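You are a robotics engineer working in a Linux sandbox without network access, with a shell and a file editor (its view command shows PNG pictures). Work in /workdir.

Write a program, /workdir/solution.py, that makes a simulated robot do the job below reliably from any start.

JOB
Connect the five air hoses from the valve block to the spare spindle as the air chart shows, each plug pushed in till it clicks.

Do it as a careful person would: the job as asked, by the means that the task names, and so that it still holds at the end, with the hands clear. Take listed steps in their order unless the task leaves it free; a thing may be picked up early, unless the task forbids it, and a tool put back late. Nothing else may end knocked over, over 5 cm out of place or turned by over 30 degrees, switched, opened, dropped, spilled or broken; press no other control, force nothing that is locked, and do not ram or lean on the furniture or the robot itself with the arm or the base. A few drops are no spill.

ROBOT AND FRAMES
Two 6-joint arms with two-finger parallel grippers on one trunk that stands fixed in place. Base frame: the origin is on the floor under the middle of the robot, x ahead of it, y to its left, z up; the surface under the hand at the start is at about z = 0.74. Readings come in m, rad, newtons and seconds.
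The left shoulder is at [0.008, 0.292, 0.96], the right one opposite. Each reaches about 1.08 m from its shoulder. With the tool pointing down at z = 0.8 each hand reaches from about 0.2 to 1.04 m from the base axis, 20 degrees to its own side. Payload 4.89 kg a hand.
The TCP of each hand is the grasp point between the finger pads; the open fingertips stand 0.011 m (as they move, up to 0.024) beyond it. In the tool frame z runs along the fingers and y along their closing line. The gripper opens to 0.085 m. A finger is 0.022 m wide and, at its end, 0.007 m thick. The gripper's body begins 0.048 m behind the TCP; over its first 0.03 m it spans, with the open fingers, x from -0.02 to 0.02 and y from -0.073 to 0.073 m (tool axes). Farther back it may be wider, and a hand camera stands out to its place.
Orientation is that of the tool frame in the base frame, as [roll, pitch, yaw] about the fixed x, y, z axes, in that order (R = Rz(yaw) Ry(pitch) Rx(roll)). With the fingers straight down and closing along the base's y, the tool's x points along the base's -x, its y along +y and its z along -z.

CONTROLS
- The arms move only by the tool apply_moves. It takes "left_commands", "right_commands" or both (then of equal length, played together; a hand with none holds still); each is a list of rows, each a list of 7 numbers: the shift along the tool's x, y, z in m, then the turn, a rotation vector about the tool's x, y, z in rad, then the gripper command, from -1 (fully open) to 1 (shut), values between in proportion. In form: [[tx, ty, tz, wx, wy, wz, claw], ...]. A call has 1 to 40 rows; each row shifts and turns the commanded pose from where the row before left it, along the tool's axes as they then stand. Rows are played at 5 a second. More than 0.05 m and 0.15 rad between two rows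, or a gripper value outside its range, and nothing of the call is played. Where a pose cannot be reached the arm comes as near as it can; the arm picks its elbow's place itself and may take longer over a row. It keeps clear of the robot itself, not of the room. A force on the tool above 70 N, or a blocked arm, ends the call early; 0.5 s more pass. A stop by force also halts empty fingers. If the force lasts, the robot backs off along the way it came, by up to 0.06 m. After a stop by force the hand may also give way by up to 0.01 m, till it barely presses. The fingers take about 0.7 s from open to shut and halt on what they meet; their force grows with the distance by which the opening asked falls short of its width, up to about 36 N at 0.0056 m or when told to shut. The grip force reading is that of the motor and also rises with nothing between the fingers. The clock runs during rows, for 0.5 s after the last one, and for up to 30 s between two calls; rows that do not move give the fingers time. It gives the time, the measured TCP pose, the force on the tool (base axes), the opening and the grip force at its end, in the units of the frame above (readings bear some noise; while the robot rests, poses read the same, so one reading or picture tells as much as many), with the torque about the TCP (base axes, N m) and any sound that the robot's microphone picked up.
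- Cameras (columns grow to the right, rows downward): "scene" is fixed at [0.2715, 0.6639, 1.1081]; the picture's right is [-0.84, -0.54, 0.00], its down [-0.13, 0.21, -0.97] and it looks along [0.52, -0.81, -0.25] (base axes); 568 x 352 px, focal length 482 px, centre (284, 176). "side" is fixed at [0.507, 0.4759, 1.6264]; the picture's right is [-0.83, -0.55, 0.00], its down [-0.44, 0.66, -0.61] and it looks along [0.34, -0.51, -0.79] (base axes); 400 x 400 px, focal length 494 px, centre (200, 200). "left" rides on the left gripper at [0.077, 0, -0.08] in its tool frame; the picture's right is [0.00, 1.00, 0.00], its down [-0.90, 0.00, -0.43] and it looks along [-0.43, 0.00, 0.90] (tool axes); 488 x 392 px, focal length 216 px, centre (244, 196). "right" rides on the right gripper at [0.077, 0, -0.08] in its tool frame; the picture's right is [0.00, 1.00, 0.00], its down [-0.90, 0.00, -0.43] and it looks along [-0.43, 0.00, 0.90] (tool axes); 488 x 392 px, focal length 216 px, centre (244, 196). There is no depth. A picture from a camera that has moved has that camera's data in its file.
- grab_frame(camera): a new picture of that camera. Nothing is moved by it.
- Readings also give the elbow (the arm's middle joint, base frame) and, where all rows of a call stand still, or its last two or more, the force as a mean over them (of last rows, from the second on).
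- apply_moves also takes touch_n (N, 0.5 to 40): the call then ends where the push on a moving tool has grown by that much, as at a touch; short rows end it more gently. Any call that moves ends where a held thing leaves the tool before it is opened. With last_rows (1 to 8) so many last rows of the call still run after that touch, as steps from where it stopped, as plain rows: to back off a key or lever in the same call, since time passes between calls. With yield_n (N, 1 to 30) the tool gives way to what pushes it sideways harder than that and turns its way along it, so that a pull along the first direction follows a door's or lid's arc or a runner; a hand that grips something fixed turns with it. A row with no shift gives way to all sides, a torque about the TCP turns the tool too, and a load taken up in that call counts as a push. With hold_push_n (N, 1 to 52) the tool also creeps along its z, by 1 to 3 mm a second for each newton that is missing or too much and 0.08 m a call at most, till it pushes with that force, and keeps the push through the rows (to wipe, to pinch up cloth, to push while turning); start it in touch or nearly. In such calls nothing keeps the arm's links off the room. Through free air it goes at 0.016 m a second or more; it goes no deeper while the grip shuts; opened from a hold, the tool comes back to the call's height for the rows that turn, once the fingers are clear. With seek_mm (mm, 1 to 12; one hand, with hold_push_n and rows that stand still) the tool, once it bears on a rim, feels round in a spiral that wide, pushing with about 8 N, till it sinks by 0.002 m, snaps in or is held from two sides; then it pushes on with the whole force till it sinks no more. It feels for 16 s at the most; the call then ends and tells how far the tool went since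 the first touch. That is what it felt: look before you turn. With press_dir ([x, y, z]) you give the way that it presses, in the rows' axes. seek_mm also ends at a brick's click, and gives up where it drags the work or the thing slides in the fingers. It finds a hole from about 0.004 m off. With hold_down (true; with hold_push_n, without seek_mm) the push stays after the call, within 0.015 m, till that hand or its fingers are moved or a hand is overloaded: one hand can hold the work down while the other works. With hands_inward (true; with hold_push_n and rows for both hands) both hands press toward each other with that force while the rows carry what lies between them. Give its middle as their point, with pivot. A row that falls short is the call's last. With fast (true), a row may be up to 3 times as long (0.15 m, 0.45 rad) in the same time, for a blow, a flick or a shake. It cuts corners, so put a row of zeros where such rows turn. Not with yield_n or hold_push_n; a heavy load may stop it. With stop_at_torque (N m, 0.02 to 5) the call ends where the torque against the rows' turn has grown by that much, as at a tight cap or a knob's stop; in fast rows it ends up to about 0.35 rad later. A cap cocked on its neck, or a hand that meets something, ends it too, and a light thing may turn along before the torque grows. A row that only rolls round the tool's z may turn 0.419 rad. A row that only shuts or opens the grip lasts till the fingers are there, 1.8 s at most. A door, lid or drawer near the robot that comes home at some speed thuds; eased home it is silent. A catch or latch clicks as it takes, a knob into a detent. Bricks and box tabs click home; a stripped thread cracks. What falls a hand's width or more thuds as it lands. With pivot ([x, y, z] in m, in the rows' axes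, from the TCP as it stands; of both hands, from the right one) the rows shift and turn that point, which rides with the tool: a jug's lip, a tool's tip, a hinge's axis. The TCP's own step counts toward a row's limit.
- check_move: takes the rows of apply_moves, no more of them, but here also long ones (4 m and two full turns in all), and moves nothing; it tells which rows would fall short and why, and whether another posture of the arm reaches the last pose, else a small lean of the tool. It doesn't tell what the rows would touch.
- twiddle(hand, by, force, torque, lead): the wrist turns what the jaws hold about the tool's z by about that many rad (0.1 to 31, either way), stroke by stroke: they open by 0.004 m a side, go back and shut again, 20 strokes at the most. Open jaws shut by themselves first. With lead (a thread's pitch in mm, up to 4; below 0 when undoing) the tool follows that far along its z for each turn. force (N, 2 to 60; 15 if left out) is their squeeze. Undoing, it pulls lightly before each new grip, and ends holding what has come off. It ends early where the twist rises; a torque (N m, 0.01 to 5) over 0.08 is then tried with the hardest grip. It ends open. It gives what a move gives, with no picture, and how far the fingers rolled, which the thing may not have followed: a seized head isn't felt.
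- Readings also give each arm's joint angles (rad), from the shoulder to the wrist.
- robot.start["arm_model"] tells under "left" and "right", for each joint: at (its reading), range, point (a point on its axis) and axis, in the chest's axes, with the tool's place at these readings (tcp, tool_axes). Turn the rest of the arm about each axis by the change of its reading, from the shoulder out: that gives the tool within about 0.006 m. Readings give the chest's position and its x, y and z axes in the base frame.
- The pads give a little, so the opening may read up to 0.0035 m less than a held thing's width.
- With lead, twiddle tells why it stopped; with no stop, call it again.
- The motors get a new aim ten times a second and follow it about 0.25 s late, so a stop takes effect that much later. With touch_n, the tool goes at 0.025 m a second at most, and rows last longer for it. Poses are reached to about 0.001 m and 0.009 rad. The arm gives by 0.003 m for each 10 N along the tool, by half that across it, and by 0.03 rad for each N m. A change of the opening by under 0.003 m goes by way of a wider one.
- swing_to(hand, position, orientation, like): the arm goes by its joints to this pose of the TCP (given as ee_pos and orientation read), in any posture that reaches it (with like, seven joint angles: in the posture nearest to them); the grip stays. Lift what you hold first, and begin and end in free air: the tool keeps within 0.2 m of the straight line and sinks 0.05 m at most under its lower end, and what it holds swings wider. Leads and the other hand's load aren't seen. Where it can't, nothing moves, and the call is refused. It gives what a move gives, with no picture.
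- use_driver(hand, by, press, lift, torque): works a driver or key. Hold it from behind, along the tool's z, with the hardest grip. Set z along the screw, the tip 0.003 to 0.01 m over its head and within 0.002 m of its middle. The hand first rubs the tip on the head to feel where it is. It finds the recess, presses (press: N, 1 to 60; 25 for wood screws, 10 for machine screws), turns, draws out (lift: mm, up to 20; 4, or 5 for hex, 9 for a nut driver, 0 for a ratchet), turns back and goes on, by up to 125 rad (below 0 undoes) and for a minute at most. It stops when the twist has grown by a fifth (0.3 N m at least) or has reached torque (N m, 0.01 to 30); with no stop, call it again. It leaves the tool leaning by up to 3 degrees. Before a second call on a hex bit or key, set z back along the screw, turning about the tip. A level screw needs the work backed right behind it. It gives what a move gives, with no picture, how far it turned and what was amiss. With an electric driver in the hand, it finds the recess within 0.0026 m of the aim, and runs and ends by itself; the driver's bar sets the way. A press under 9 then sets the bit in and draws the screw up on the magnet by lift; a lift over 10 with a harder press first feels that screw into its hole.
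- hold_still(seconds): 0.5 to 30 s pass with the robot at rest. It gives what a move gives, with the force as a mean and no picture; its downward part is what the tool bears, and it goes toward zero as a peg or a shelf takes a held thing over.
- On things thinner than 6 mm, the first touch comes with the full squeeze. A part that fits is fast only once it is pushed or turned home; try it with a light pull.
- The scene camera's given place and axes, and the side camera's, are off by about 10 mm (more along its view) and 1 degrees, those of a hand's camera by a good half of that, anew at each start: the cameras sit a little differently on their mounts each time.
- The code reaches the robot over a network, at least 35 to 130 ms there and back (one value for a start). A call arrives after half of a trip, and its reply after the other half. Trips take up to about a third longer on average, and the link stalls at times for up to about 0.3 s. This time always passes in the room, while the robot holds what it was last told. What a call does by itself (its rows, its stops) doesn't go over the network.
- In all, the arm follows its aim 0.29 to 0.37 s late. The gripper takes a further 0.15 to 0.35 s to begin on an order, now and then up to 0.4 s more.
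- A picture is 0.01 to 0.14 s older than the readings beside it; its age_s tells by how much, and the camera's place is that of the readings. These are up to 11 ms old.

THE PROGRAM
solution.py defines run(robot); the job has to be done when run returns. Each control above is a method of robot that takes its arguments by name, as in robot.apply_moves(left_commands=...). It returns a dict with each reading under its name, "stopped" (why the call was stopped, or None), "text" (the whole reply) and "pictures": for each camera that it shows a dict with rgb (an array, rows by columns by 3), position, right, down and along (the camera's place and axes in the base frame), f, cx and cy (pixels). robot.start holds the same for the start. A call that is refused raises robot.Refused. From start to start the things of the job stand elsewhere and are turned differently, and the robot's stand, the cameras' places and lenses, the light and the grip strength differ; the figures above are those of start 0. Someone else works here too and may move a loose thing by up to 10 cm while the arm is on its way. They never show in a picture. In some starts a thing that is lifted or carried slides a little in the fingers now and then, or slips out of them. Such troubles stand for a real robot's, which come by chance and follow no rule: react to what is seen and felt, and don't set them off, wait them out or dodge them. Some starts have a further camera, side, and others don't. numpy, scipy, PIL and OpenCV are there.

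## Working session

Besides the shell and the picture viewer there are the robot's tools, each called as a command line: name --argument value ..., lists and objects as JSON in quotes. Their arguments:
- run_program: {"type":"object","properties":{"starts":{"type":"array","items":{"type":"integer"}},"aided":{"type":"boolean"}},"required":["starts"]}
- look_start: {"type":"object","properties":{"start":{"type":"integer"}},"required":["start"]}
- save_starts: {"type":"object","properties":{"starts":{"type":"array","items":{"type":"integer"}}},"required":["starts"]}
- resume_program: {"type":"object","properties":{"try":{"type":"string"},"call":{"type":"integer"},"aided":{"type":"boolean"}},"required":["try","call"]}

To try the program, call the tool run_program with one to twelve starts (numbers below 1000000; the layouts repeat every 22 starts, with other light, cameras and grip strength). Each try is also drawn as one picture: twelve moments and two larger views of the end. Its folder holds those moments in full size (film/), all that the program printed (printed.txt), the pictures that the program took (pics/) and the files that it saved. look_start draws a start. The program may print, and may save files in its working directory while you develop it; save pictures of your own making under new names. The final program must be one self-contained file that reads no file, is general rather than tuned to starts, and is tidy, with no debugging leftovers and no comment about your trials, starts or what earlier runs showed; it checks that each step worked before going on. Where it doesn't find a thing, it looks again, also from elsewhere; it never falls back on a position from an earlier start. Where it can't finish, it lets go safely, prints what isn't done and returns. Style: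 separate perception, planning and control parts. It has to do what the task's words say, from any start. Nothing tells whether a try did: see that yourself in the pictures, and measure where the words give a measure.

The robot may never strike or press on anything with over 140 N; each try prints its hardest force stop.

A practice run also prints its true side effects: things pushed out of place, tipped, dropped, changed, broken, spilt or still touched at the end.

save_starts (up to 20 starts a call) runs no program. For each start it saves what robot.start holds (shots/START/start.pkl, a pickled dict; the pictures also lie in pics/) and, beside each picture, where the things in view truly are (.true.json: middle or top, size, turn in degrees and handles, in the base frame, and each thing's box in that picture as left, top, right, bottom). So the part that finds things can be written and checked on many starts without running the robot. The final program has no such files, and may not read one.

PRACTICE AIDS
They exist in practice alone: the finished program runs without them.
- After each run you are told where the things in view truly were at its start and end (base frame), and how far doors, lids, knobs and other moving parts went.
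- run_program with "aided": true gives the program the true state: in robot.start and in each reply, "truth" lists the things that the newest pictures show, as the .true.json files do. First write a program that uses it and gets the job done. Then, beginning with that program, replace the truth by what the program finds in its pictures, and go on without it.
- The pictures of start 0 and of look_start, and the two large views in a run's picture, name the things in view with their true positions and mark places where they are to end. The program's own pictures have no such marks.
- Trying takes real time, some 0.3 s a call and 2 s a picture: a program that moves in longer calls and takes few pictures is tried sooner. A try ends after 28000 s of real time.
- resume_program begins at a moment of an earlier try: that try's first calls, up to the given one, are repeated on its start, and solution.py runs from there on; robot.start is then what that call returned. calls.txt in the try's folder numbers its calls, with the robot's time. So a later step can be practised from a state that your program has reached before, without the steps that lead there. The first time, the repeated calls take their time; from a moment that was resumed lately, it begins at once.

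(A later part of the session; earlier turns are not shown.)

```bash
cd /workdir && cat src/a_base.py src/c_plan.py
```

```text
"""Connect five air hoses from the valve block to the spare spindle as the air chart shows.

The hand cameras find both rows of ports (which also calibrates their mounts) and read the chart.
Then one plug at a time is found, freed if it is hemmed in, gripped by its sleeve and pushed into
its port till it clicks. At the end all plugs are looked over.
"""
from collections import Counter, defaultdict
from contextlib import contextmanager
from dataclasses import dataclass, replace
from functools import cached_property
from itertools import permutations, product

import cv2
import numpy as np
from scipy import ndimage
from scipy.optimize import least_squares
from scipy.spatial.transform import Rotation

# Sizes of the parts, in metres.
TABLE_Z = 0.74
PORT_PITCH, PORT_HEIGHT, PORT_LENGTH = 0.054, 0.042, 0.0145
PORT_RADIUS, BORE_RADIUS = 0.0105, 0.0046
BLOCK_HALF_WIDTH, BLOCK_HEIGHT, BLOCK_DEPTH, FLANGE = 0.14, 0.081, 0.12, 0.022
LABEL_HEIGHT = 0.0675
SLEEVE_RADIUS, SLEEVE_HALF = 0.008, 0.013
STEM_RADIUS, STEM_LENGTH, STEM_END = 0.0037, 0.0155, 0.0285
FERRULE_RADIUS, FERRULE_END = 0.005, -0.0245
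HOSE_RADIUS, HOSE_LENGTH = 0.003, 0.59
BENCH_FRONT, BENCH_SIDE = 0.29, 0.43  # from a block's middle port to the bench's edges
GRIP_SETBACK = 0.0035  # behind the sleeve's middle, so that the pads stay off the port
MAX_OPENING, FINGER_HALF_WIDTH, FINGER_THICKNESS, FINGER_END = 0.085, 0.011, 0.008, 0.0242
ARM_STIFFNESS = 4000.0  # N/m

# Hues in degrees, once a picture is balanced so that the table is grey. Brass counts as yellow.
HUES = {"red": -1.0, "orange": 19.0, "yellow": 47.0, "green": 143.0, "blue": 224.0}
SIDE = {"left": 1.0, "right": -1.0}
OTHER = {"left": "right", "right": "left"}
UP = np.array([0.0, 0.0, 1.0])
STILL = [0.0] * 6


class Failure(Exception):
    """A step that could not be done."""


# ======================================================================================
# Geometry
# ======================================================================================

def turn(axis, angle):
    return Rotation.from_euler(axis, angle).as_matrix()


def wrap(angle):
    return (angle + np.pi) % (2 * np.pi) - np.pi


def box_distance(points, low, high):
    outside = np.maximum(low - points, points - high)
    return np.linalg.norm(np.maximum(outside, 0), axis=-1) + np.minimum(outside.max(axis=-1), 0)


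def tool_axes(heading=0.0, pitch=0.0, roll=0.0, spin=0.0):
    """Fingers down and camera facing `heading`; `pitch` swings the fingers ahead, `roll` to the left."""
    return turn("z", heading) @ turn("x", roll) @ turn("y", -pitch) @ turn("z", spin) @ np.diag([-1.0, 1.0, -1.0])


@dataclass
class Pose:
    p: np.ndarray
    R: np.ndarray

    @staticmethod
    def level(position, heading):
        return Pose(np.array(position, float), turn("z", heading))

    @property
    def heading(self):
        return np.arctan2(self.R[1, 0], self.R[0, 0])

    def __matmul__(self, other):
        return Pose(self.p + self.R @ other.p, self.R @ other.R)

    def inverse(self):
        return Pose(-self.R.T @ self.p, self.R.T)

    def at(self, points):
        """Points given in this frame, in the parent frame."""
        return self.p + np.asarray(points, float) @ self.R.T

    def local(self, points):
        """Points given in the parent frame, in this frame."""
        return (np.asarray(points, float) - self.p) @ self.R

    def shifted(self, shift):
        return Pose(self.p + shift, self.R)

    def withdrawn(self, distance):
        """A tool's pose drawn back along its fingers."""
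        return self.shifted(-distance * self.R[:, 2])


@dataclass
class Block:
    """A row of five ports. Its frame lies in the middle port's mouth, x pointing into it."""
    frame: Pose

    def port(self, index):
        """Ports count from the left, seen from the front."""
        return Pose(self.frame.at([0, (2 - index) * PORT_PITCH, 0]), self.frame.R)

    @property
    def mouths(self):
        return np.array([self.port(i).p for i in range(5)])

    @property
    def table_z(self):
        return self.frame.p[2] - PORT_HEIGHT

    def from_edge(self, point):
        """How far inside the bench's front edge a point lies."""
        return self.frame.local(point)[0] + BENCH_FRONT

    @property
    def outlines(self):
        """The corners of boxes around the body, its foot and each port."""
        def box(x0, y, half_width, z0, z1):
            return self.frame.at(list(product((x0, BLOCK_DEPTH), (y - half_width, y + half_width), (z0, z1))))

        foot, rim = -PORT_HEIGHT, PORT_RADIUS + 0.001
        return [box(PORT_LENGTH - 0.002, 0, BLOCK_HALF_WIDTH + 0.002, foot, foot + BLOCK_HEIGHT),
                box(PORT_LENGTH - 0.002, 0, BLOCK_HALF_WIDTH + FLANGE + 0.002, foot, foot + 0.008),
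                *(box(-0.001, place * PORT_PITCH, rim, -rim, rim) for place in range(-2, 3))]

    def distance(self, points):
        """How far points lie from the block, its flanges, its ports and what stands on it."""
        q = self.frame.local(points) + [0, 0, PORT_HEIGHT]

        def box(front, half_width, top, bottom=-1):
            return box_distance(q, [front, -half_width, bottom], [1, half_width, top])

        return np.min([box(PORT_LENGTH, BLOCK_HALF_WIDTH, BLOCK_HEIGHT),
                       box(PORT_LENGTH, BLOCK_HALF_WIDTH + FLANGE, 0.012),
                       box(0.04, BLOCK_HALF_WIDTH + FLANGE, 0.115),
                       box(0, 2 * PORT_PITCH + PORT_RADIUS, PORT_HEIGHT + PORT_RADIUS, PORT_HEIGHT - PORT_RADIUS)],
                      axis=0)


# ======================================================================================
# Planning
# ======================================================================================

class Reach:
    """The kinematics of one arm, from the robot's own model of it."""

    def __init__(self, model, chest):
        self.home, self.limits = np.array(model["at"]), np.array(model["range"])
        self.points, self.axes = chest.at(model["point"]), np.array(model["axis"]) @ chest.R.T
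        tool_turn = Rotation.from_matrix(np.array(model["tool_axes"]).T)
        self.tool = chest @ Pose(np.array(model["tcp"]), tool_turn.as_matrix())

    def forward(self, angles):
        """The tool's pose and each joint's place and axis."""
        link, points, axes = Pose(np.zeros(3), np.eye(3)), [], []
        for point, axis, change in zip(self.points, self.axes, angles - self.home):
            points.append(link.at(point))
            axes.append(link.R @ axis)
            R = cv2.Rodrigues(axis * change)[0]
            link = link @ Pose(point - R @ point, R)
        return link @ self.tool, np.array(points), np.array(axes)

    def joint_places(self, tool):
        """Where the joints stand with the tool at this pose; None if the arm can't get there with ease."""
        angles = self.home.copy()
        angles[-1] += (tool_heading(tool) - tool_heading(self.tool)) * self.axes[-1, 2]
        for _ in range(25):
            pose, points, axes = self.forward(angles)
            error = np.r_[tool.p - pose.p, Rotation.from_matrix(tool.R @ pose.R.T).as_rotvec()]
            if np.abs(error).max() < 1e-3:
                room = np.minimum(angles - self.limits[:, 0], self.limits[:, 1] - angles)
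                return points if (room >= [0.1, 0.1, -1, 0.42, 0.1, 0.1, 0.2]).all() else None
            jacobian = np.hstack([np.cross(axes, pose.p - points), axes]).T
            change = jacobian.T @ np.linalg.solve(jacobian @ jacobian.T + 1e-4 * np.eye(6), error)
            angles += change * min(1, 0.5 / np.abs(change).max())
        return None


def tool_heading(tool):
    return np.arctan2(-tool.R[1, 0], -tool.R[0, 0])


def gripper_outline(opening):
    """Points on the outside of the gripper and its camera, in the tool frame."""
    half = opening / 2
    heights = np.arange(0, 0.12, 0.006)
    wide = np.interp(heights, [0, 0.02, 0.037, 0.051, 0.087], [*(half + np.array([0.008, 0.013, 0.015, 0.031])), 0.062])
    thick = np.interp(heights, [0.04, 0.05, 0.1, 0.11], [FINGER_HALF_WIDTH, 0.02, 0.02, 0.04])
    fingers = [[a * x, b * y, FINGER_END - height] for height, x, y in zip(heights, thick, wide)
               for a, b in product((-1, 0, 1), repeat=2)]
    return np.array(fingers + list(product((0.06, 0.11), (-0.03, 0, 0.03), (-0.065, -0.11))))


@dataclass
class Hold:
    """A place on a sleeve or hose where it could be gripped; the hand would face along the frame's x."""
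    frame: Pose
    radius: float
    cost: float
    faces_tip: bool = False


@dataclass
class Grasp:
    """A tool pose with the fingertips down at the table: either side of a hold or, shut, behind it as a rake."""
    hand: str
    hold: Hold
    tool: Pose
    opening: float
    cost: float
    insertion_pitch: float = None  # given if the plug can go into its port as it's then held

    @property
    def above(self):
        return self.tool.withdrawn(0.11)


@dataclass
class Insertion:
    """A plug in the fingers and the port that it goes into. Depths are those of its tip in the port."""
    port: Pose
    held: Pose

    def tool_at(self, depth):
        return self.port @ Pose.level([depth - STEM_END, 0, 0], 0) @ self.held.inverse()

    def depth(self, tool):
        return self.port.local((tool @ self.held).at([STEM_END, 0, 0]))[0]


def holds_on(plug, hose, block):
    """The holds on a plug's sleeve, if it is in sight, and along its hose, as far as they lie on the bench."""
    def frame(place, heading, radius):
        return Pose.level([*place[:2], block.table_z + radius], wrap(heading))

    holds = []
    if plug:
        holds += [Hold(frame(plug.at([-GRIP_SETBACK, 0, 0]), plug.heading, SLEEVE_RADIUS), SLEEVE_RADIUS, 0.0, True),
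                  Hold(frame(plug.p, plug.heading + np.pi, SLEEVE_RADIUS), SLEEVE_RADIUS, 0.01)]
    for index, about in product(range(2, len(hose), 3), (0, np.pi)):
        holds.append(Hold(frame(hose[index].p, hose[index].heading + about, HOSE_RADIUS), HOSE_RADIUS,
                          0.04 + 0.004 * index + 0.002 * about))
    return [hold for hold in holds if block.from_edge(hold.frame.p) > 0]


def pinches(hand, ground, hold, insertion_pitches):
    """The ways to grip a hold. On a sleeve, a finger may come down on a hose beside it."""
    on_sleeve = hold.radius == SLEEVE_RADIUS
    leans = (list(product((0, 0.15, 0.3, -0.15), 0.12 * np.arange(-4, 5))) if on_sleeve
             else [(0, 0), (0.15, 0), (-0.15, 0), (0, 0.1), (0, -0.1)])
    for play in (0.012, 0.006):
        opening = 2 * hold.radius + play
        outer = opening / 2 + FINGER_THICKNESS
        prints = [[[x, side * y, 0] for x in np.linspace(-0.013, 0.013, 14)
                   for y in np.linspace(hold.radius + 0.0035, outer + 0.002, 7)] for side in (-1, 1)]
        clutter = ground.sample(ground.cluttered, hold.frame.at(prints)).mean(axis=1).max()
        cluttered = clutter > 0.03
        if cluttered and not on_sleeve:
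            continue
        for pitch, roll in leans:
            axes = tool_axes(hold.frame.heading, pitch, roll)
            raised = outer * abs(np.sin(roll)) + FINGER_HALF_WIDTH * abs(np.sin(pitch))
            if raised < hold.radius + (0.001 if on_sleeve else -0.001):
                tool = Pose(hold.frame.p + ((hold.radius - raised) / -axes[2, 2] - FINGER_END) * axes[:, 2], axes)
                fit = hold.faces_tip and raised < 0.004 and pitch in insertion_pitches
                cost = (hold.cost - play + 0.1 * raised / hold.radius + (0 if fit else 0.08)
                        + cluttered * (0.1 + 0.1 * clutter))
                yield Grasp(hand, hold, tool, opening, cost, pitch if fit else None)


def rakes(hand, hold):
    """The ways to slant the shut fingers in behind a hose that lies across the robot's front."""
    beyond = hold.frame.R[:, 1] * np.sign(hold.frame.R[0, 1])
    if hold.radius == HOSE_RADIUS and beyond[0] > 0.75:
        for lean, behind in product((0.35, 0.55, 0.75), (0.008, 0.005)):
            axes = tool_axes(hold.frame.heading, roll=lean * np.sign(hold.frame.R[0, 1]))
            corner = hold.frame.p + behind * beyond - HOSE_RADIUS * UP
            tips = corner + FINGER_THICKNESS * (np.cos(lean) * beyond + np.sin(lean) * UP)
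            yield Grasp(hand, hold, Pose(tips, axes).withdrawn(FINGER_END), 0.0,
                        0.22 + 0.5 * hold.cost + 0.02 * lean - 5 * behind)


class Planner:
    """Chooses grasps, leans and resting places that the arms can reach without touching anything."""

    def __init__(self, start, blocks):
        chest = Pose(np.array(start["chest position"]), np.array(start["chest axes"]).T)
        self.reach = {hand: Reach(start["arm_model"][hand], chest) for hand in SIDE}
        self.blocks, self.taken_ports = list(blocks), []
        self.wall = min(block.frame.p[1] for block in self.blocks) - BENCH_SIDE - 0.015

    def reaches(self, hand, tool):
        if tool.at(gripper_outline(0.03))[:, 1].min() < self.wall + 0.02:
            return False
        joints = self.reach[hand].joint_places(tool)
        return joints is not None and joints[3:, 1].min() > self.wall + 0.08

    def clearance(self, tool, opening):
        """How far the gripper stays from the blocks and from the plugs and hoses that stand out of them."""
        outline = tool.at(gripper_outline(opening))
        plugs = [box_distance(port.local(outline), [-0.07, -SLEEVE_RADIUS, -0.012], [0, SLEEVE_RADIUS, SLEEVE_RADIUS])
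                 for port in self.taken_ports]
        return np.min([block.distance(outline) for block in self.blocks] + plugs)

    def viewpoint(self, hand, camera, point, distance):
        """The pose from which the hand sees a point most nearly from above."""
        tools = [camera.tool_to_see(point, tool_axes(pitch=pitch), distance, 0.25) for pitch in (-0.1, 0.1, 0.3, 0.5)]
        return next((tool for tool in tools if self.reaches(hand, tool)), tools[-1])

    def insertions(self, hand, port):
        """For each pitch of the hand that gets to the port, the insertion with the least roll about its axis."""
        found = {}
        for pitch, roll in product((0, 0.15, 0.3), -SIDE[hand] * np.array([0, 0.15, 0.3, 0.45])):
            axes = tool_axes(pitch=pitch)
            held = Pose(axes.T @ [GRIP_SETBACK, 0, 0] + [0, 0, FINGER_END - 0.007], axes.T)
            insertion = Insertion(Pose(port.p, port.R @ turn("x", roll)), held)
            if pitch not in found and self.reaches(hand, insertion.tool_at(STEM_LENGTH + 0.008).shifted(0.02 * UP)):
                found[pitch] = insertion
        return found

    def best_grasp(self, hand, ground, holds, insertion_pitches, margin, tried=()):
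        """The most promising grasp that can be reached, shunning the places `tried` in vain; or None."""
        def cost(grasp):
            return grasp.cost + 0.1 * sum(np.linalg.norm(grasp.hold.frame.p - place) < 0.015 for place in tried)

        grasps = []
        for hold in holds:
            grasps += pinches(hand, ground, hold, insertion_pitches)
            if any(block.distance(hold.frame.p) < 0.045 for block in self.blocks):
                grasps += rakes(hand, hold)
        return next((grasp for grasp in sorted(grasps, key=cost)
                     if self.clearance(grasp.tool, grasp.opening) > margin and self.reaches(hand, grasp.above)), None)

    def resting_pose(self, hand, ground, colour, plug, grasp, block, anchor):
        """Where to set the tool down so that the plug it carries lies free for `hand` in front of the block.

        `anchor` is where the hose's other end is fast, if it is.
        """
        others = ground.cluttered - ground.layers[colour] > 0.4
        room = ndimage.distance_transform_edt(~others & (ground.seen > 0.5)) * ground.step
        in_plug = plug.inverse() @ grasp.tool
        spots = block.frame.at(list(product(np.arange(-0.17, -0.075, 0.01), np.arange(-0.3, 0.305, 0.01), [0])))
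        spots[:, 2] = plug.p[2]
        spots = spots[np.linalg.norm(spots - plug.p, axis=1) > 0.02]
        if anchor is not None:
            spots = spots[np.linalg.norm(spots - anchor, axis=1) < max(np.linalg.norm(plug.p - anchor), 0.5) + 0.01]
        near = np.linalg.norm(in_plug.p) < 0.08
        headings = np.clip(plug.heading, -1.9, 1.9) + np.linspace(-0.6, 0.6, 5) if near else [plug.heading]
        pushing = np.maximum(-plug.local(spots)[:, 0], 0)
        options = []
        for heading in headings:
            way = turn("z", heading)[:, 0]
            free = np.min([ground.sample(room, spots + along * way) + extra
                           for along, extra in ((-0.045, 0.02), (-0.02, 0.005), (0, 0), (0.02, 0.008))], axis=0)
            costs = (np.linalg.norm(spots - plug.p, axis=1) + pushing + 0.05 * abs(heading - plug.heading)
                     + 12 * np.maximum(0.04 - free, 0))
            options += [(cost, spot, heading) for cost, spot in zip(costs, spots)]
        for _, spot, heading in sorted(options, key=lambda option: option[0])[:900:3]:
            tool = Pose.level(spot, heading) @ in_plug
            if (block.from_edge(tool.p) > 0.04 and self.clearance(tool, grasp.opening) > 0.005
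                    and abs(tool_heading(tool) - tool_heading(grasp.tool)) < 3
                    and self.reaches(grasp.hand, tool.withdrawn(0.06))
                    and self.reaches(hand, Pose(spot + 0.14 * UP, tool_axes(heading, 0.15)))):
                return tool
        return grasp.tool
```

```bash
cd /workdir && cat src/d_control.py src/z_debug.py
```

```text
# ======================================================================================
# Control
# ======================================================================================

class Arms:
    """Moves the two hands and takes their pictures."""

    def __init__(self, robot):
        self.robot, self.state = robot, robot.start
        self.claw = {hand: 1 - 2 * min(self.opening(hand) / MAX_OPENING, 1.0) for hand in SIDE}
        self.cameras = {hand: Camera(robot.start["pictures"][hand], self.pose(hand)) for hand in SIDE}
        self.clicks = 0

    def pose(self, hand):
        return Pose(np.array(self.state[hand + "_ee_pos"]),
                    Rotation.from_euler("xyz", self.state[hand + "_orientation"]).as_matrix())

    def opening(self, hand):
        return self.state[hand + "_width"]

    def look(self, hand):
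        picture = self.robot.grab_frame(camera=hand)["pictures"][hand]
        return View(picture["rgb"], self.pose(hand), self.cameras[hand])

    def set_opening(self, hand, width):
        """The fingers go to this opening with the next move."""
        self.claw[hand] = float(np.clip(1 - 2 * width / MAX_OPENING, -1, 1))

    def grip(self, hand, width):
        self.set_opening(hand, width)
        self.play({hand: [STILL]})

    def travel(self, hand, *path, **options):
        self.travel_both({hand: path}, **options)

    def travel_both(self, paths, step=0.045, settle=0):
        """Go through the poses on straight lines, in free air."""
        rows = {hand: self._rows(self.pose(hand), path, step) for hand, path in paths.items()}
        count = max(len(steps) for steps in rows.values()) + settle
        if not self.play({hand: steps + [STILL] * (count - len(steps)) for hand, steps in rows.items()}):
            raise Failure("a move was cut short")
        if any(np.linalg.norm(self.pose(hand).p - path[-1].p) > 0.015 for hand, path in paths.items()):
            raise Failure("a pose was not reached")

    def probe(self, hand, *path, force, step=0.003):
        """Go slowly through the poses; True if something stopped the hand on the way."""
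        return not self.play({hand: self._rows(self.pose(hand), path, step)}, touch_n=force)

    def play(self, rows, **options):
        """False if the rows were stopped."""
        for first in range(0, max(len(steps) for steps in rows.values()), 40):
            commands = {hand + "_commands": [row + [self.claw[hand]] for row in steps[first:first + 40]]
                        for hand, steps in rows.items()}
            try:
                self.state = self.robot.apply_moves(**commands, **options)
            except self.robot.Refused as refusal:
                raise Failure(f"a move was refused ({refusal})") from refusal
            self.clicks += any(line.startswith("heard") and ("snap" in line or "click" in line)
                               for line in self.state["text"].splitlines())
            if self.state["stopped"]:
                return False
        return True

    @staticmethod
    def _rows(pose, path, step):
        rows = []
        for goal in path:
            shift, rotation = goal.p - pose.p, Rotation.from_matrix(pose.R.T @ goal.R).as_rotvec()
            count = int(max(np.linalg.norm(shift) / step, np.linalg.norm(rotation) / 0.14)) + 1
            for i in range(count):
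                axes = pose.R @ Rotation.from_rotvec(rotation * i / count).as_matrix()
                rows.append((np.r_[axes.T @ shift, rotation] / count).tolist())
            pose = goal
        return rows


class Hand:
    """The skills of one hand with plugs."""

    def __init__(self, arms, name):
        self.arms, self.name = arms, name

    @property
    def pose(self):
        return self.arms.pose(self.name)

    @property
    def opening(self):
        return self.arms.opening(self.name)

    def touch_down(self, grasp):
        """Go in along the fingers till they touch, and ease off; returns how far they stayed above the table."""
        arms, tool = self.arms, grasp.tool
        arms.set_opening(self.name, grasp.opening)
        arms.travel(self.name, tool.withdrawn(0.055), step=0.02, settle=2)
        arms.probe(self.name, tool.withdrawn(-0.004), force=4, step=0.005)
        short = self.pose.p[2] - tool.p[2]
        print("  short", round(short, 4))  # DEBUG
        if short > grasp.hold.radius + 0.004:
            raise Failure("the fingers came down on something")
        arms.travel(self.name, tool.shifted((short + 0.0007) * UP))
        return short

    def close_on(self, grasp):
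        """Grip a hold; once more a little higher, if a hose was pinched along with a sleeve."""
        short = self.touch_down(grasp)
        self.arms.grip(self.name, 0)
        if self.opening > 2 * SLEEVE_RADIUS + 0.0008 and short < 0.004:
            self.arms.grip(self.name, grasp.opening)
            self.arms.travel(self.name, grasp.tool.shifted(0.005 * UP), settle=1)
            self.arms.grip(self.name, 0)
        if self.opening < 0.002:
            raise Failure("the fingers shut on nothing")

    def rake(self, grasp):
        """Draw a hose out from under the ports with the shut fingers."""
        self.touch_down(grasp)
        self.arms.probe(self.name, self.pose.shifted([-0.045, 0, 0]), force=8, step=0.005)
        self.arms.travel(self.name, self.pose.shifted([0.003, 0, 0.03]), step=0.01)

    def holds_sleeve(self):
        return abs(self.opening - 2 * SLEEVE_RADIUS + 0.0004) < 0.0015

    def let_go(self):
        """Open a little and draw the fingers up and away."""
        self.arms.grip(self.name, self.opening + 0.01 if self.arms.claw[self.name] == 1 else self.opening)
        clear = self.pose.withdrawn(0.035)
        self.arms.travel(self.name, clear, clear.shifted([-0.04, 0, max(TABLE_Z + 0.16 - clear.p[2], 0)]), step=0.015)

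    def set_down(self, tool):
        """Lift what is held a little, bring it to the table at this pose of the tool, and let go."""
        raised = self.pose.withdrawn(max(tool.p[2] + 0.04 - self.pose.p[2], 0))
        self.arms.probe(self.name, raised, tool.shifted((raised.p[2] - tool.p[2]) * UP), force=12, step=0.01)
        if self.opening > 0.002:
            self.arms.probe(self.name, Pose(np.r_[self.pose.p[:2], tool.p[2] + 0.002], self.pose.R), force=4, step=0.006)
        self.let_go()

    def push_home(self, insertion):
        """Push the held plug into the port, feeling for the bore and rocking it if need be; True if it clicks."""
        arms, way, clicks = self.arms, insertion.port.R[:, 0], self.arms.clicks
        pressing = dict(hold_push_n=25, press_dir=insertion.held.R[:, 0].tolist())

        def loose():
            print("  depth", round(insertion.depth(self.pose), 4), arms.clicks != clicks, insertion.port.local((self.pose @ insertion.held).at([STEM_END, 0, 0])))  # DEBUG
            return arms.clicks == clicks and self.holds_sleeve()

        arms.probe(self.name, insertion.tool_at(STEM_LENGTH + 0.006), force=6)
        if loose() and insertion.depth(self.pose) > 0.006:
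            arms.probe(self.name, self.pose.shifted(0.018 * way), force=24, step=0.002)
        if loose() and insertion.depth(self.pose) > -0.008:
            arms.play({self.name: [STILL] * 5}, seek_mm=7, **pressing)
        if loose() and insertion.depth(self.pose) > 0.002:
            rocking = [[0.0, 0.0, 0.0, 0.0, turning, 0.0] for turning in [0] * 2 + [0.03] * 4 + [-0.03] * 8 + [0.03] * 4]
            arms.play({self.name: rocking}, pivot=insertion.held.at([STEM_END - 0.005, 0, 0]).tolist(), **pressing)
        loose()  # DEBUG
        load = np.dot(arms.state[self.name + "_wrist_force"], way)
        if load < -8:
            arms.travel(self.name, self.pose.shifted(load / ARM_STIFFNESS * way))
        return arms.clicks > clicks




# ---- DEBUG TAIL
import pickle as _pickle, time as _time, builtins as _b, traceback as _tb
np.set_printoptions(precision=4, suppress=True, linewidth=170)
DBG = []
_f = None
def print(*a):
    if _f: _b.print(*a, file=_f, flush=True)
    if str(a[0]).startswith(('Trying', 'Not done', 'Stopped', 'END', 'Again')): _b.print(*a)
class _Log:
    def __init__(s, robot):
        s.r = robot; s.start = robot.start; s.Refused = robot.Refused; s.calls = []; s.t = 0
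    def __getattr__(s, name):
        def call(**k):
            rep = getattr(s.r, name)(**k)
            s.calls.append((name, k, rep)); s.last = rep
            if name == 'apply_moves':
                s.t = rep['time_s']
                txt = [l[:150] for l in rep['text'].split('\n') if not l.startswith(('left_', 'right_', 'chest', 'time_s', 'left joints', 'right joints'))]
                for h in ('left', 'right'):
                    if h + '_commands' in k:
                        print(f"     #{len(s.calls)} t={rep['time_s']} {h[0]} n={len(k[h+'_commands'])}", rep[h + '_ee_pos'], 'w', rep[h + '_width'], 'F', rep[h + '_wrist_force'], {a: b for a, b in k.items() if 'commands' not in a and a != 'press_dir'} or '', txt or '')
            else:
                print(f"     #{len(s.calls)} {name} {k if name == 'grab_frame' else ''}")
            return rep
        return call
_run = run
def run(robot):
    global _f
    _f = open('debug.txt', 'w')
    L = _Log(robot)
    try:
        _run(L)
    except Exception:
        print('Stopped EXC', _tb.format_exc()[-900:])
        raise
    finally:
        _pickle.dump({'start': robot.start, 'calls': L.calls}, open('log.pkl', 'wb'))
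        print('END t', L.t, 'calls', len(L.calls), 'cpu', round(_time.process_time()))
```

```bash
cd /workdir && cat src/e_job.py
```

```text
# ======================================================================================
# The job
# ======================================================================================

PORT_VIEWS = [dict(pitch=0.85), dict(pitch=0.55, spin=0.8), dict(pitch=0.4, roll=0.35),
              dict(pitch=0.4, roll=-0.35), dict(pitch=0.55, spin=-0.8)]
PLUG_SCORE, SEATED_GAP, EDGE_MARGIN, ATTEMPTS = 0.6, 0.003, 0.06, 12


@contextmanager
def may_fail():
    """A step whose failure is told, and then made good by the steps after it."""
    try:
        yield
    except Failure as failure:
        print(f"Trying again: {failure}.")


class Job:
    def __init__(self, robot):
        self.arms = Arms(robot)
        self.blocks, self.hands, self.chart, self.planner = {}, {}, None, None
        self.connected, self.offered, self.tried, self.secured = set(), set(), defaultdict(list), Counter()

    # ---------------------------------------------------------------- survey

    def find_blocks(self):
        arms, views = self.arms, []
        for x, y, z in ((0.76, 0.0, 1.0), (0.68, 0.06, 1.06), (0.72, -0.04, 1.1)):
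            for hand in SIDE:
                arms.set_opening(hand, MAX_OPENING)
            arms.travel_both({hand: [Pose(np.array([x, y + 0.22 * SIDE[hand] - 0.04, z]), tool_axes(pitch=0.3))]
                            for hand in SIDE})
            for hand in SIDE:
                view = arms.look(hand)
                view.camera.table_colour = table_colour(view, Pose.level([0.76, view.eye.p[1], TABLE_Z], 0), (0.1, 0.2))
                views.append(view)
            found = find_blocks(views)
            if min(score for score, _ in found.values()) > 0.25:
                self.blocks = {name: block for name, (_, block) in found.items()}
                self.hands = dict(zip(sorted(found, key=lambda name: -self.blocks[name].frame.p[1]), SIDE))
                return
        raise Failure("the valve block and the spindle were not found")

    def measure_ports(self):
        """Fit both blocks and cameras; returns the lettering above the ports."""
        arms, views, labels, trusted = self.arms, {name: [] for name in self.blocks}, {}, {}
        for distance, above_axis in ((0.2, 0.2), (0.23, 0.1), (0.18, 0.3)):
            for lean in PORT_VIEWS:
                arms.travel_both({hand: [arms.cameras[hand].tool_to_see(
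                    self.blocks[name].frame.p, tool_axes(self.blocks[name].frame.heading, **lean), distance, above_axis)]
                    for name, hand in self.hands.items()}, settle=1)
                for name, hand in self.hands.items():
                    views[name].append(arms.look(hand))
            for name in self.blocks:
                self.blocks[name], trusted[name] = calibrate(views[name], self.blocks[name])
                labels[name] = port_labels(views[name][-len(PORT_VIEWS)], self.blocks[name])
            if all(trusted.values()):
                return labels
        raise Failure("the ports could not be measured")

    def read_chart(self, labels):
        middle = np.mean([block.frame.p for block in self.blocks.values()], axis=0)
        for hand, shift in product(("right", "left"), ([0.03, 0, 0.25], [-0.04, 0.06, 0.25], [-0.04, -0.07, 0.23])):
            self.go(hand, Pose(middle + shift, tool_axes(pitch=0.95)))
            self.chart = read_chart(self.arms.look(hand), labels)
            if self.chart:
                return
        raise Failure("the air chart could not be read")

    # ---------------------------------------------------------------- getting about and looking

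    def park_pose(self, hand):
        block = next(self.blocks[name] for name in self.hands if self.hands[name] == hand)
        return Pose(block.frame.at([-0.27, 0.17 * SIDE[hand], 0.27]), tool_axes())

    def park(self, hand):
        if np.linalg.norm(self.arms.pose(hand).p - self.park_pose(hand).p) > 0.02:
            self.arms.travel(hand, self.park_pose(hand))

    def go(self, hand, pose):
        """Bring one empty hand to a pose in free air, and the other out of its way."""
        self.park(OTHER[hand])
        self.arms.travel(hand, pose, settle=1)

    def look_down(self, hand, point, distance):
        self.arms.set_opening(hand, MAX_OPENING)
        self.go(hand, self.planner.viewpoint(hand, self.arms.cameras[hand], point, distance))
        return self.arms.look(hand)

    def ground(self, view, middle, half_size, step, height):
        level = Pose.level([*middle[:2], self.blocks["valve"].table_z + height], 0)
        return Ground(view, self.blocks.values(), level, half_size, step)

    def port(self, name, colour):
        return self.blocks[name].port(self.chart[name][colour])

    def anchor(self, colour):
        """The middle of the hose's plug that is already seated, if one is."""
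        return next((self.port(name, colour).at([-SLEEVE_HALF, 0, 0])
                     for name in self.blocks if (name, colour) in self.connected), None)

    def gaps(self, name, colours):
        """How far each of these plugs stands out of its port; None where it isn't in it."""
        gaps = dict.fromkeys(colours)
        for aside in (0.0, 0.06):
            view = self.look_down(self.hands[name], self.blocks[name].frame.at([-0.06, aside * SIDE[self.hands[name]], 0]), 0.26)
            for colour in colours:
                shift = sleeve_shift(view, colour, self.port(name, colour) @ Pose.level([-SLEEVE_HALF, 0, 0], 0))
                if shift is not None and (gaps[colour] is None or -shift < gaps[colour]):
                    gaps[colour] = -shift
            print("  gaps", {c: g if g is None else round(g * 1e3, 1) for c, g in gaps.items()})  # DEBUG
            if all(gap is not None and gap < SEATED_GAP for gap in gaps.values()):
                break
        return gaps

    def find_plug(self, name, colour):
        """The loose end of the hose on this block's side: its pose, whether the plug is in sight, and the ground."""
        hand, block, anchor = self.hands[name], self.blocks[name], self.anchor(colour)
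        midline = np.mean([other.frame.p[1] for other in self.blocks.values()])

        def outward(pose):
            return SIDE[hand] * (pose.p[1] - midline)

        def is_wanted(pose, view):
            if anchor is None:
                return outward(pose) > 0
            return np.linalg.norm(view.project(pose.p) - view.project(anchor)) > 25

        ends = []
        for ahead, aside, distance in ((-0.15, 0.11, 0.35), (-0.15, -0.06, 0.33), (-0.25, 0.16, 0.3)):
            middle = block.frame.at([ahead, aside * SIDE[hand], -PORT_HEIGHT])
            view = self.look_down(hand, middle, distance)
            ground = self.ground(view, middle, (0.27, 0.38), 0.002, SLEEVE_RADIUS)
            plugs = [refine_plug(view, self.blocks.values(), colour, plug, 0.004)
                     for _, plug in match_plugs(ground, colour, np.radians(np.arange(0, 360, 15)))[:4]]
            print("  cand", [(round(float(score), 2), plug.p[:2].round(3).tolist(), round(float(plug.heading), 2)) for score, plug in plugs])  # DEBUG
            plugs = [(score, plug) for score, plug in plugs if score > PLUG_SCORE and is_wanted(plug, view)]
            if plugs:
                return max(plugs, key=lambda match: match[0])[1], True, ground
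            ends = ends or [(end, False, ground) for end in hose_ends(ground, colour) if is_wanted(end, view)]
        if not ends:
            raise Failure(f"the {colour} hose's loose end was not seen")
        return max(ends, key=lambda end: outward(end[0]))

    # ---------------------------------------------------------------- one plug

    def choose_grasp(self, name, colour, pitches):
        """A grasp on the plug or its hose, by the other hand if need be; with the plug's pose and the ground."""
        hand, tried = self.hands[name], self.tried[name, colour]
        plug, in_sight, ground = self.find_plug(name, colour)
        hose = trace_hose(ground, colour, plug.at([FERRULE_END if in_sight else 0, 0, 0]), plug.heading + np.pi)
        holds = holds_on(plug if in_sight else None, hose, self.blocks[name])
        grasp = (self.planner.best_grasp(hand, ground, holds, pitches, 0.005, tried)
                 or self.planner.best_grasp(OTHER[hand], ground, holds, (), 0.005, tried))
        if not grasp:
            raise Failure(f"the {colour} hose can't be gripped as it lies")
        tried.append(grasp.hold.frame.p)
        return *self.aim(colour, grasp, plug, pitches if grasp.hand == hand else ()), ground

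    def aim(self, colour, grasp, plug, pitches):
        """Look closely from above a grasp, and plan it anew; returns it with the plug's pose."""
        self.arms.set_opening(grasp.hand, MAX_OPENING)
        self.go(grasp.hand, grasp.above)
        view, hold = self.arms.look(grasp.hand), grasp.hold
        ground = self.ground(view, hold.frame.p, (0.06, 0.06), 0.001, hold.radius)
        if hold.radius == SLEEVE_RADIUS:
            score, seen = refine_plug(view, self.blocks.values(), colour, plug, 0.02)
            print("  close", round(float(score), 2), plug.local(seen.p), round(wrap(seen.heading - plug.heading), 2))  # DEBUG
            unmoved = score > PLUG_SCORE and abs(wrap(seen.heading - plug.heading)) < 0.5
            frame, plug = seen @ plug.inverse() @ hold.frame if unmoved else None, seen
        else:
            frame = centre_on_hose(ground, colour, hold.frame)
        grasp = frame and self.planner.best_grasp(grasp.hand, ground, [replace(hold, frame=frame)], pitches, 0.003)
        if not grasp:
            raise Failure(f"the {colour} hose does not lie as it seemed to")
        return grasp, plug

    def bring_to_port(self, hand, colour, insertion):
        """Carry the plug before its port, and check that it has stayed in its place in the fingers."""
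        arms, before = self.arms, insertion.tool_at(-0.025)
        arms.travel(hand.name, hand.pose.shifted(0.09 * UP), step=0.02)
        if hand.holds_sleeve():
            arms.travel(hand.name, before.shifted(0.05 * UP), before, insertion.tool_at(-0.012), step=0.025, settle=2)
        if not hand.holds_sleeve():
            raise Failure(f"the {colour} plug has slipped")
        shift = sleeve_shift(arms.look(hand.name), colour, hand.pose @ insertion.held)
        print("  HELD", insertion.held.p, shift if shift is None else round(shift * 1e3, 1), round(float(np.arcsin(insertion.held.R[2, 0])), 3))  # DEBUG
        if shift is None or abs(shift) > 0.004:
            raise Failure(f"the {colour} plug has slid in the fingers")
        arms.travel(hand.name, insertion.tool_at(-0.006), settle=1)

    def from_table(self, name, colour, insertions):
        """Take a plug from the table into its port or, failing that, to a free place. True once it's seated."""
        grasp, plug, ground = self.choose_grasp(name, colour, insertions)
        hand, insertion = Hand(self.arms, grasp.hand), None
        print("  grasp", grasp.hand[0], grasp.tool.p[:2].round(3), grasp.tool.R[:, 2].round(2), "h", round(tool_heading(grasp.tool), 2), "o", round(grasp.opening * 1e3), "cost", round(grasp.cost, 2), "fit", grasp.insertion_pitch)  # DEBUG
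        if grasp.opening == 0:
            hand.rake(grasp)
            return False
        with may_fail():
            hand.close_on(grasp)
            if grasp.insertion_pitch is not None and hand.holds_sleeve():
                insertion = insertions[grasp.insertion_pitch]
                insertion.held.p = hand.pose.local(plug.p) * [1, 0, 1]
                self.bring_to_port(hand, colour, insertion)
                self.offered.add((name, colour))
                if hand.push_home(insertion):
                    return True
                raise Failure(f"the {colour} plug did not click in")
        in_port = insertion and np.linalg.norm(hand.pose.p - insertion.tool_at(0.012).p) < 0.012
        if self.arms.claw[hand.name] == 1 and hand.opening > 0.002 and not in_port:
            if insertion:
                self.arms.probe(hand.name, hand.pose.shifted(-0.02 * insertion.port.R[:, 0]), force=12, step=0.005)
            rest = self.planner.resting_pose(self.hands[name], ground, colour, plug, grasp, self.blocks[name],
                                             self.anchor(colour))
            print("  resting", rest.p[:2].round(3), round(tool_heading(rest), 2))  # DEBUG
            hand.set_down(rest)
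        return False

    def from_port(self, name, colour, gap):
        """Grip a plug that hangs in its port, and push it home. True once it's seated."""
        hand = Hand(self.arms, self.hands[name])
        insertion = next(iter(self.planner.insertions(hand.name, self.port(name, colour)).values()))
        tool = insertion.tool_at(STEM_LENGTH - gap)
        self.arms.set_opening(hand.name, 2 * SLEEVE_RADIUS + 0.012)
        self.go(hand.name, tool.withdrawn(0.06).shifted([-0.03, 0, 0.04]))
        if self.arms.probe(hand.name, tool.withdrawn(0.035), tool, force=4, step=0.005):
            raise Failure("the fingers came down on something")
        self.arms.grip(hand.name, 0)
        return hand.holds_sleeve() and hand.push_home(insertion)

    def attempt(self, name, colour):
        """One go at connecting a plug."""
        gap = self.gaps(name, [colour])[colour] if (name, colour) in self.offered else None
        if gap is None:
            self.offered.discard((name, colour))
            seated = self.from_table(name, colour, self.planner.insertions(self.hands[name], self.port(name, colour)))
        else:
            seated = self.from_port(name, colour, gap) or gap < SEATED_GAP
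        if seated:
            self.connected.add((name, colour))

    # ---------------------------------------------------------------- all plugs

    @contextmanager
    def step(self):
        """A piece of work that may fail, and ends with the hands empty and raised."""
        self.planner.taken_ports = [self.port(*plug) for plug in self.connected]
        with may_fail():
            yield
        for hand in SIDE:
            if self.arms.claw[hand] == 1 or self.arms.pose(hand).p[2] < TABLE_Z + 0.1:
                with may_fail():
                    Hand(self.arms, hand).let_go()

    def ends_near_edge(self):
        """The hoses whose loose spindle end lies so near the bench's edge that other hoses could push it off."""
        hand, block = self.hands["spindle"], self.blocks["spindle"]
        self.arms.set_opening(hand, MAX_OPENING)
        self.park(hand)
        middle = block.frame.at([0.04 - BENCH_FRONT, 0.13 * SIDE[hand], 0])
        ground = self.ground(self.arms.look(hand), middle, (0.1, 0.3), 0.002, SLEEVE_RADIUS)
        print("  edge", {c[0]: [(round(float(s), 2), round(float(block.from_edge(p.p)), 3)) for s, p in match_plugs(ground, c, np.radians(np.arange(0, 360, 15)))[:1] if s > 0.45] for c in HUES})  # DEBUG
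        return [colour for colour in HUES if ("spindle", colour) not in self.connected
                and any(score > 0.55 and block.from_edge(plug.p) < EDGE_MARGIN
                        for score, plug in match_plugs(ground, colour, np.radians(np.arange(0, 360, 15))))]

    def secure_ends(self, next_plug):
        endangered = []
        with self.step():
            endangered = self.ends_near_edge()
        for colour in endangered:
            if ("spindle", colour) != next_plug and self.secured[colour] < 3:
                self.secured[colour] += 1
                print("PLUG secure", colour)  # DEBUG
                with self.step():
                    self.from_table("spindle", colour, insertions={})

    def connect_block(self, name):
        """From the inner port outward, so that no hose winds round another; a stubborn plug waits its turn."""
        waiting = sorted((colour for colour in HUES if (name, colour) not in self.connected),
                         key=lambda colour: -SIDE[self.hands[name]] * self.chart[name][colour])
        attempts = Counter()
        while waiting:
            colour = waiting.pop(0)
            if not attempts[colour]:
                self.secure_ends((name, colour))
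            print("PLUG", name, colour, attempts[colour])  # DEBUG
            with self.step():
                self.attempt(name, colour)
            attempts[colour] += 1
            if (name, colour) not in self.connected and attempts[colour] < ATTEMPTS:
                waiting.insert(0 if attempts[colour] % 4 else 1, colour)

    def inspect(self, name):
        for colour, gap in self.gaps(name, list(HUES)).items():
            if gap is None or gap > SEATED_GAP:
                self.connected.discard((name, colour))

    def run(self):
        self.find_blocks()
        labels = self.measure_ports()
        self.planner = Planner(self.arms.robot.start, self.blocks.values())
        self.read_chart(labels)
        for _ in range(3):
            for name in self.blocks:
                self.connect_block(name)
            for name in reversed(self.blocks):
                with self.step():
                    self.inspect(name)
            if len(self.connected) == 2 * len(HUES):
                break
        for hand in SIDE:
            self.park(hand)


def run(robot):
    job = Job(robot)
    try:
        job.run()
    except Failure as failure:
        print(f"Stopped: {failure}.")
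    for name, colour in product(("valve", "spindle"), HUES):
        if (name, colour) not in job.connected:
            print(f"Not done: the {colour} hose is not connected to the {name}.")
```

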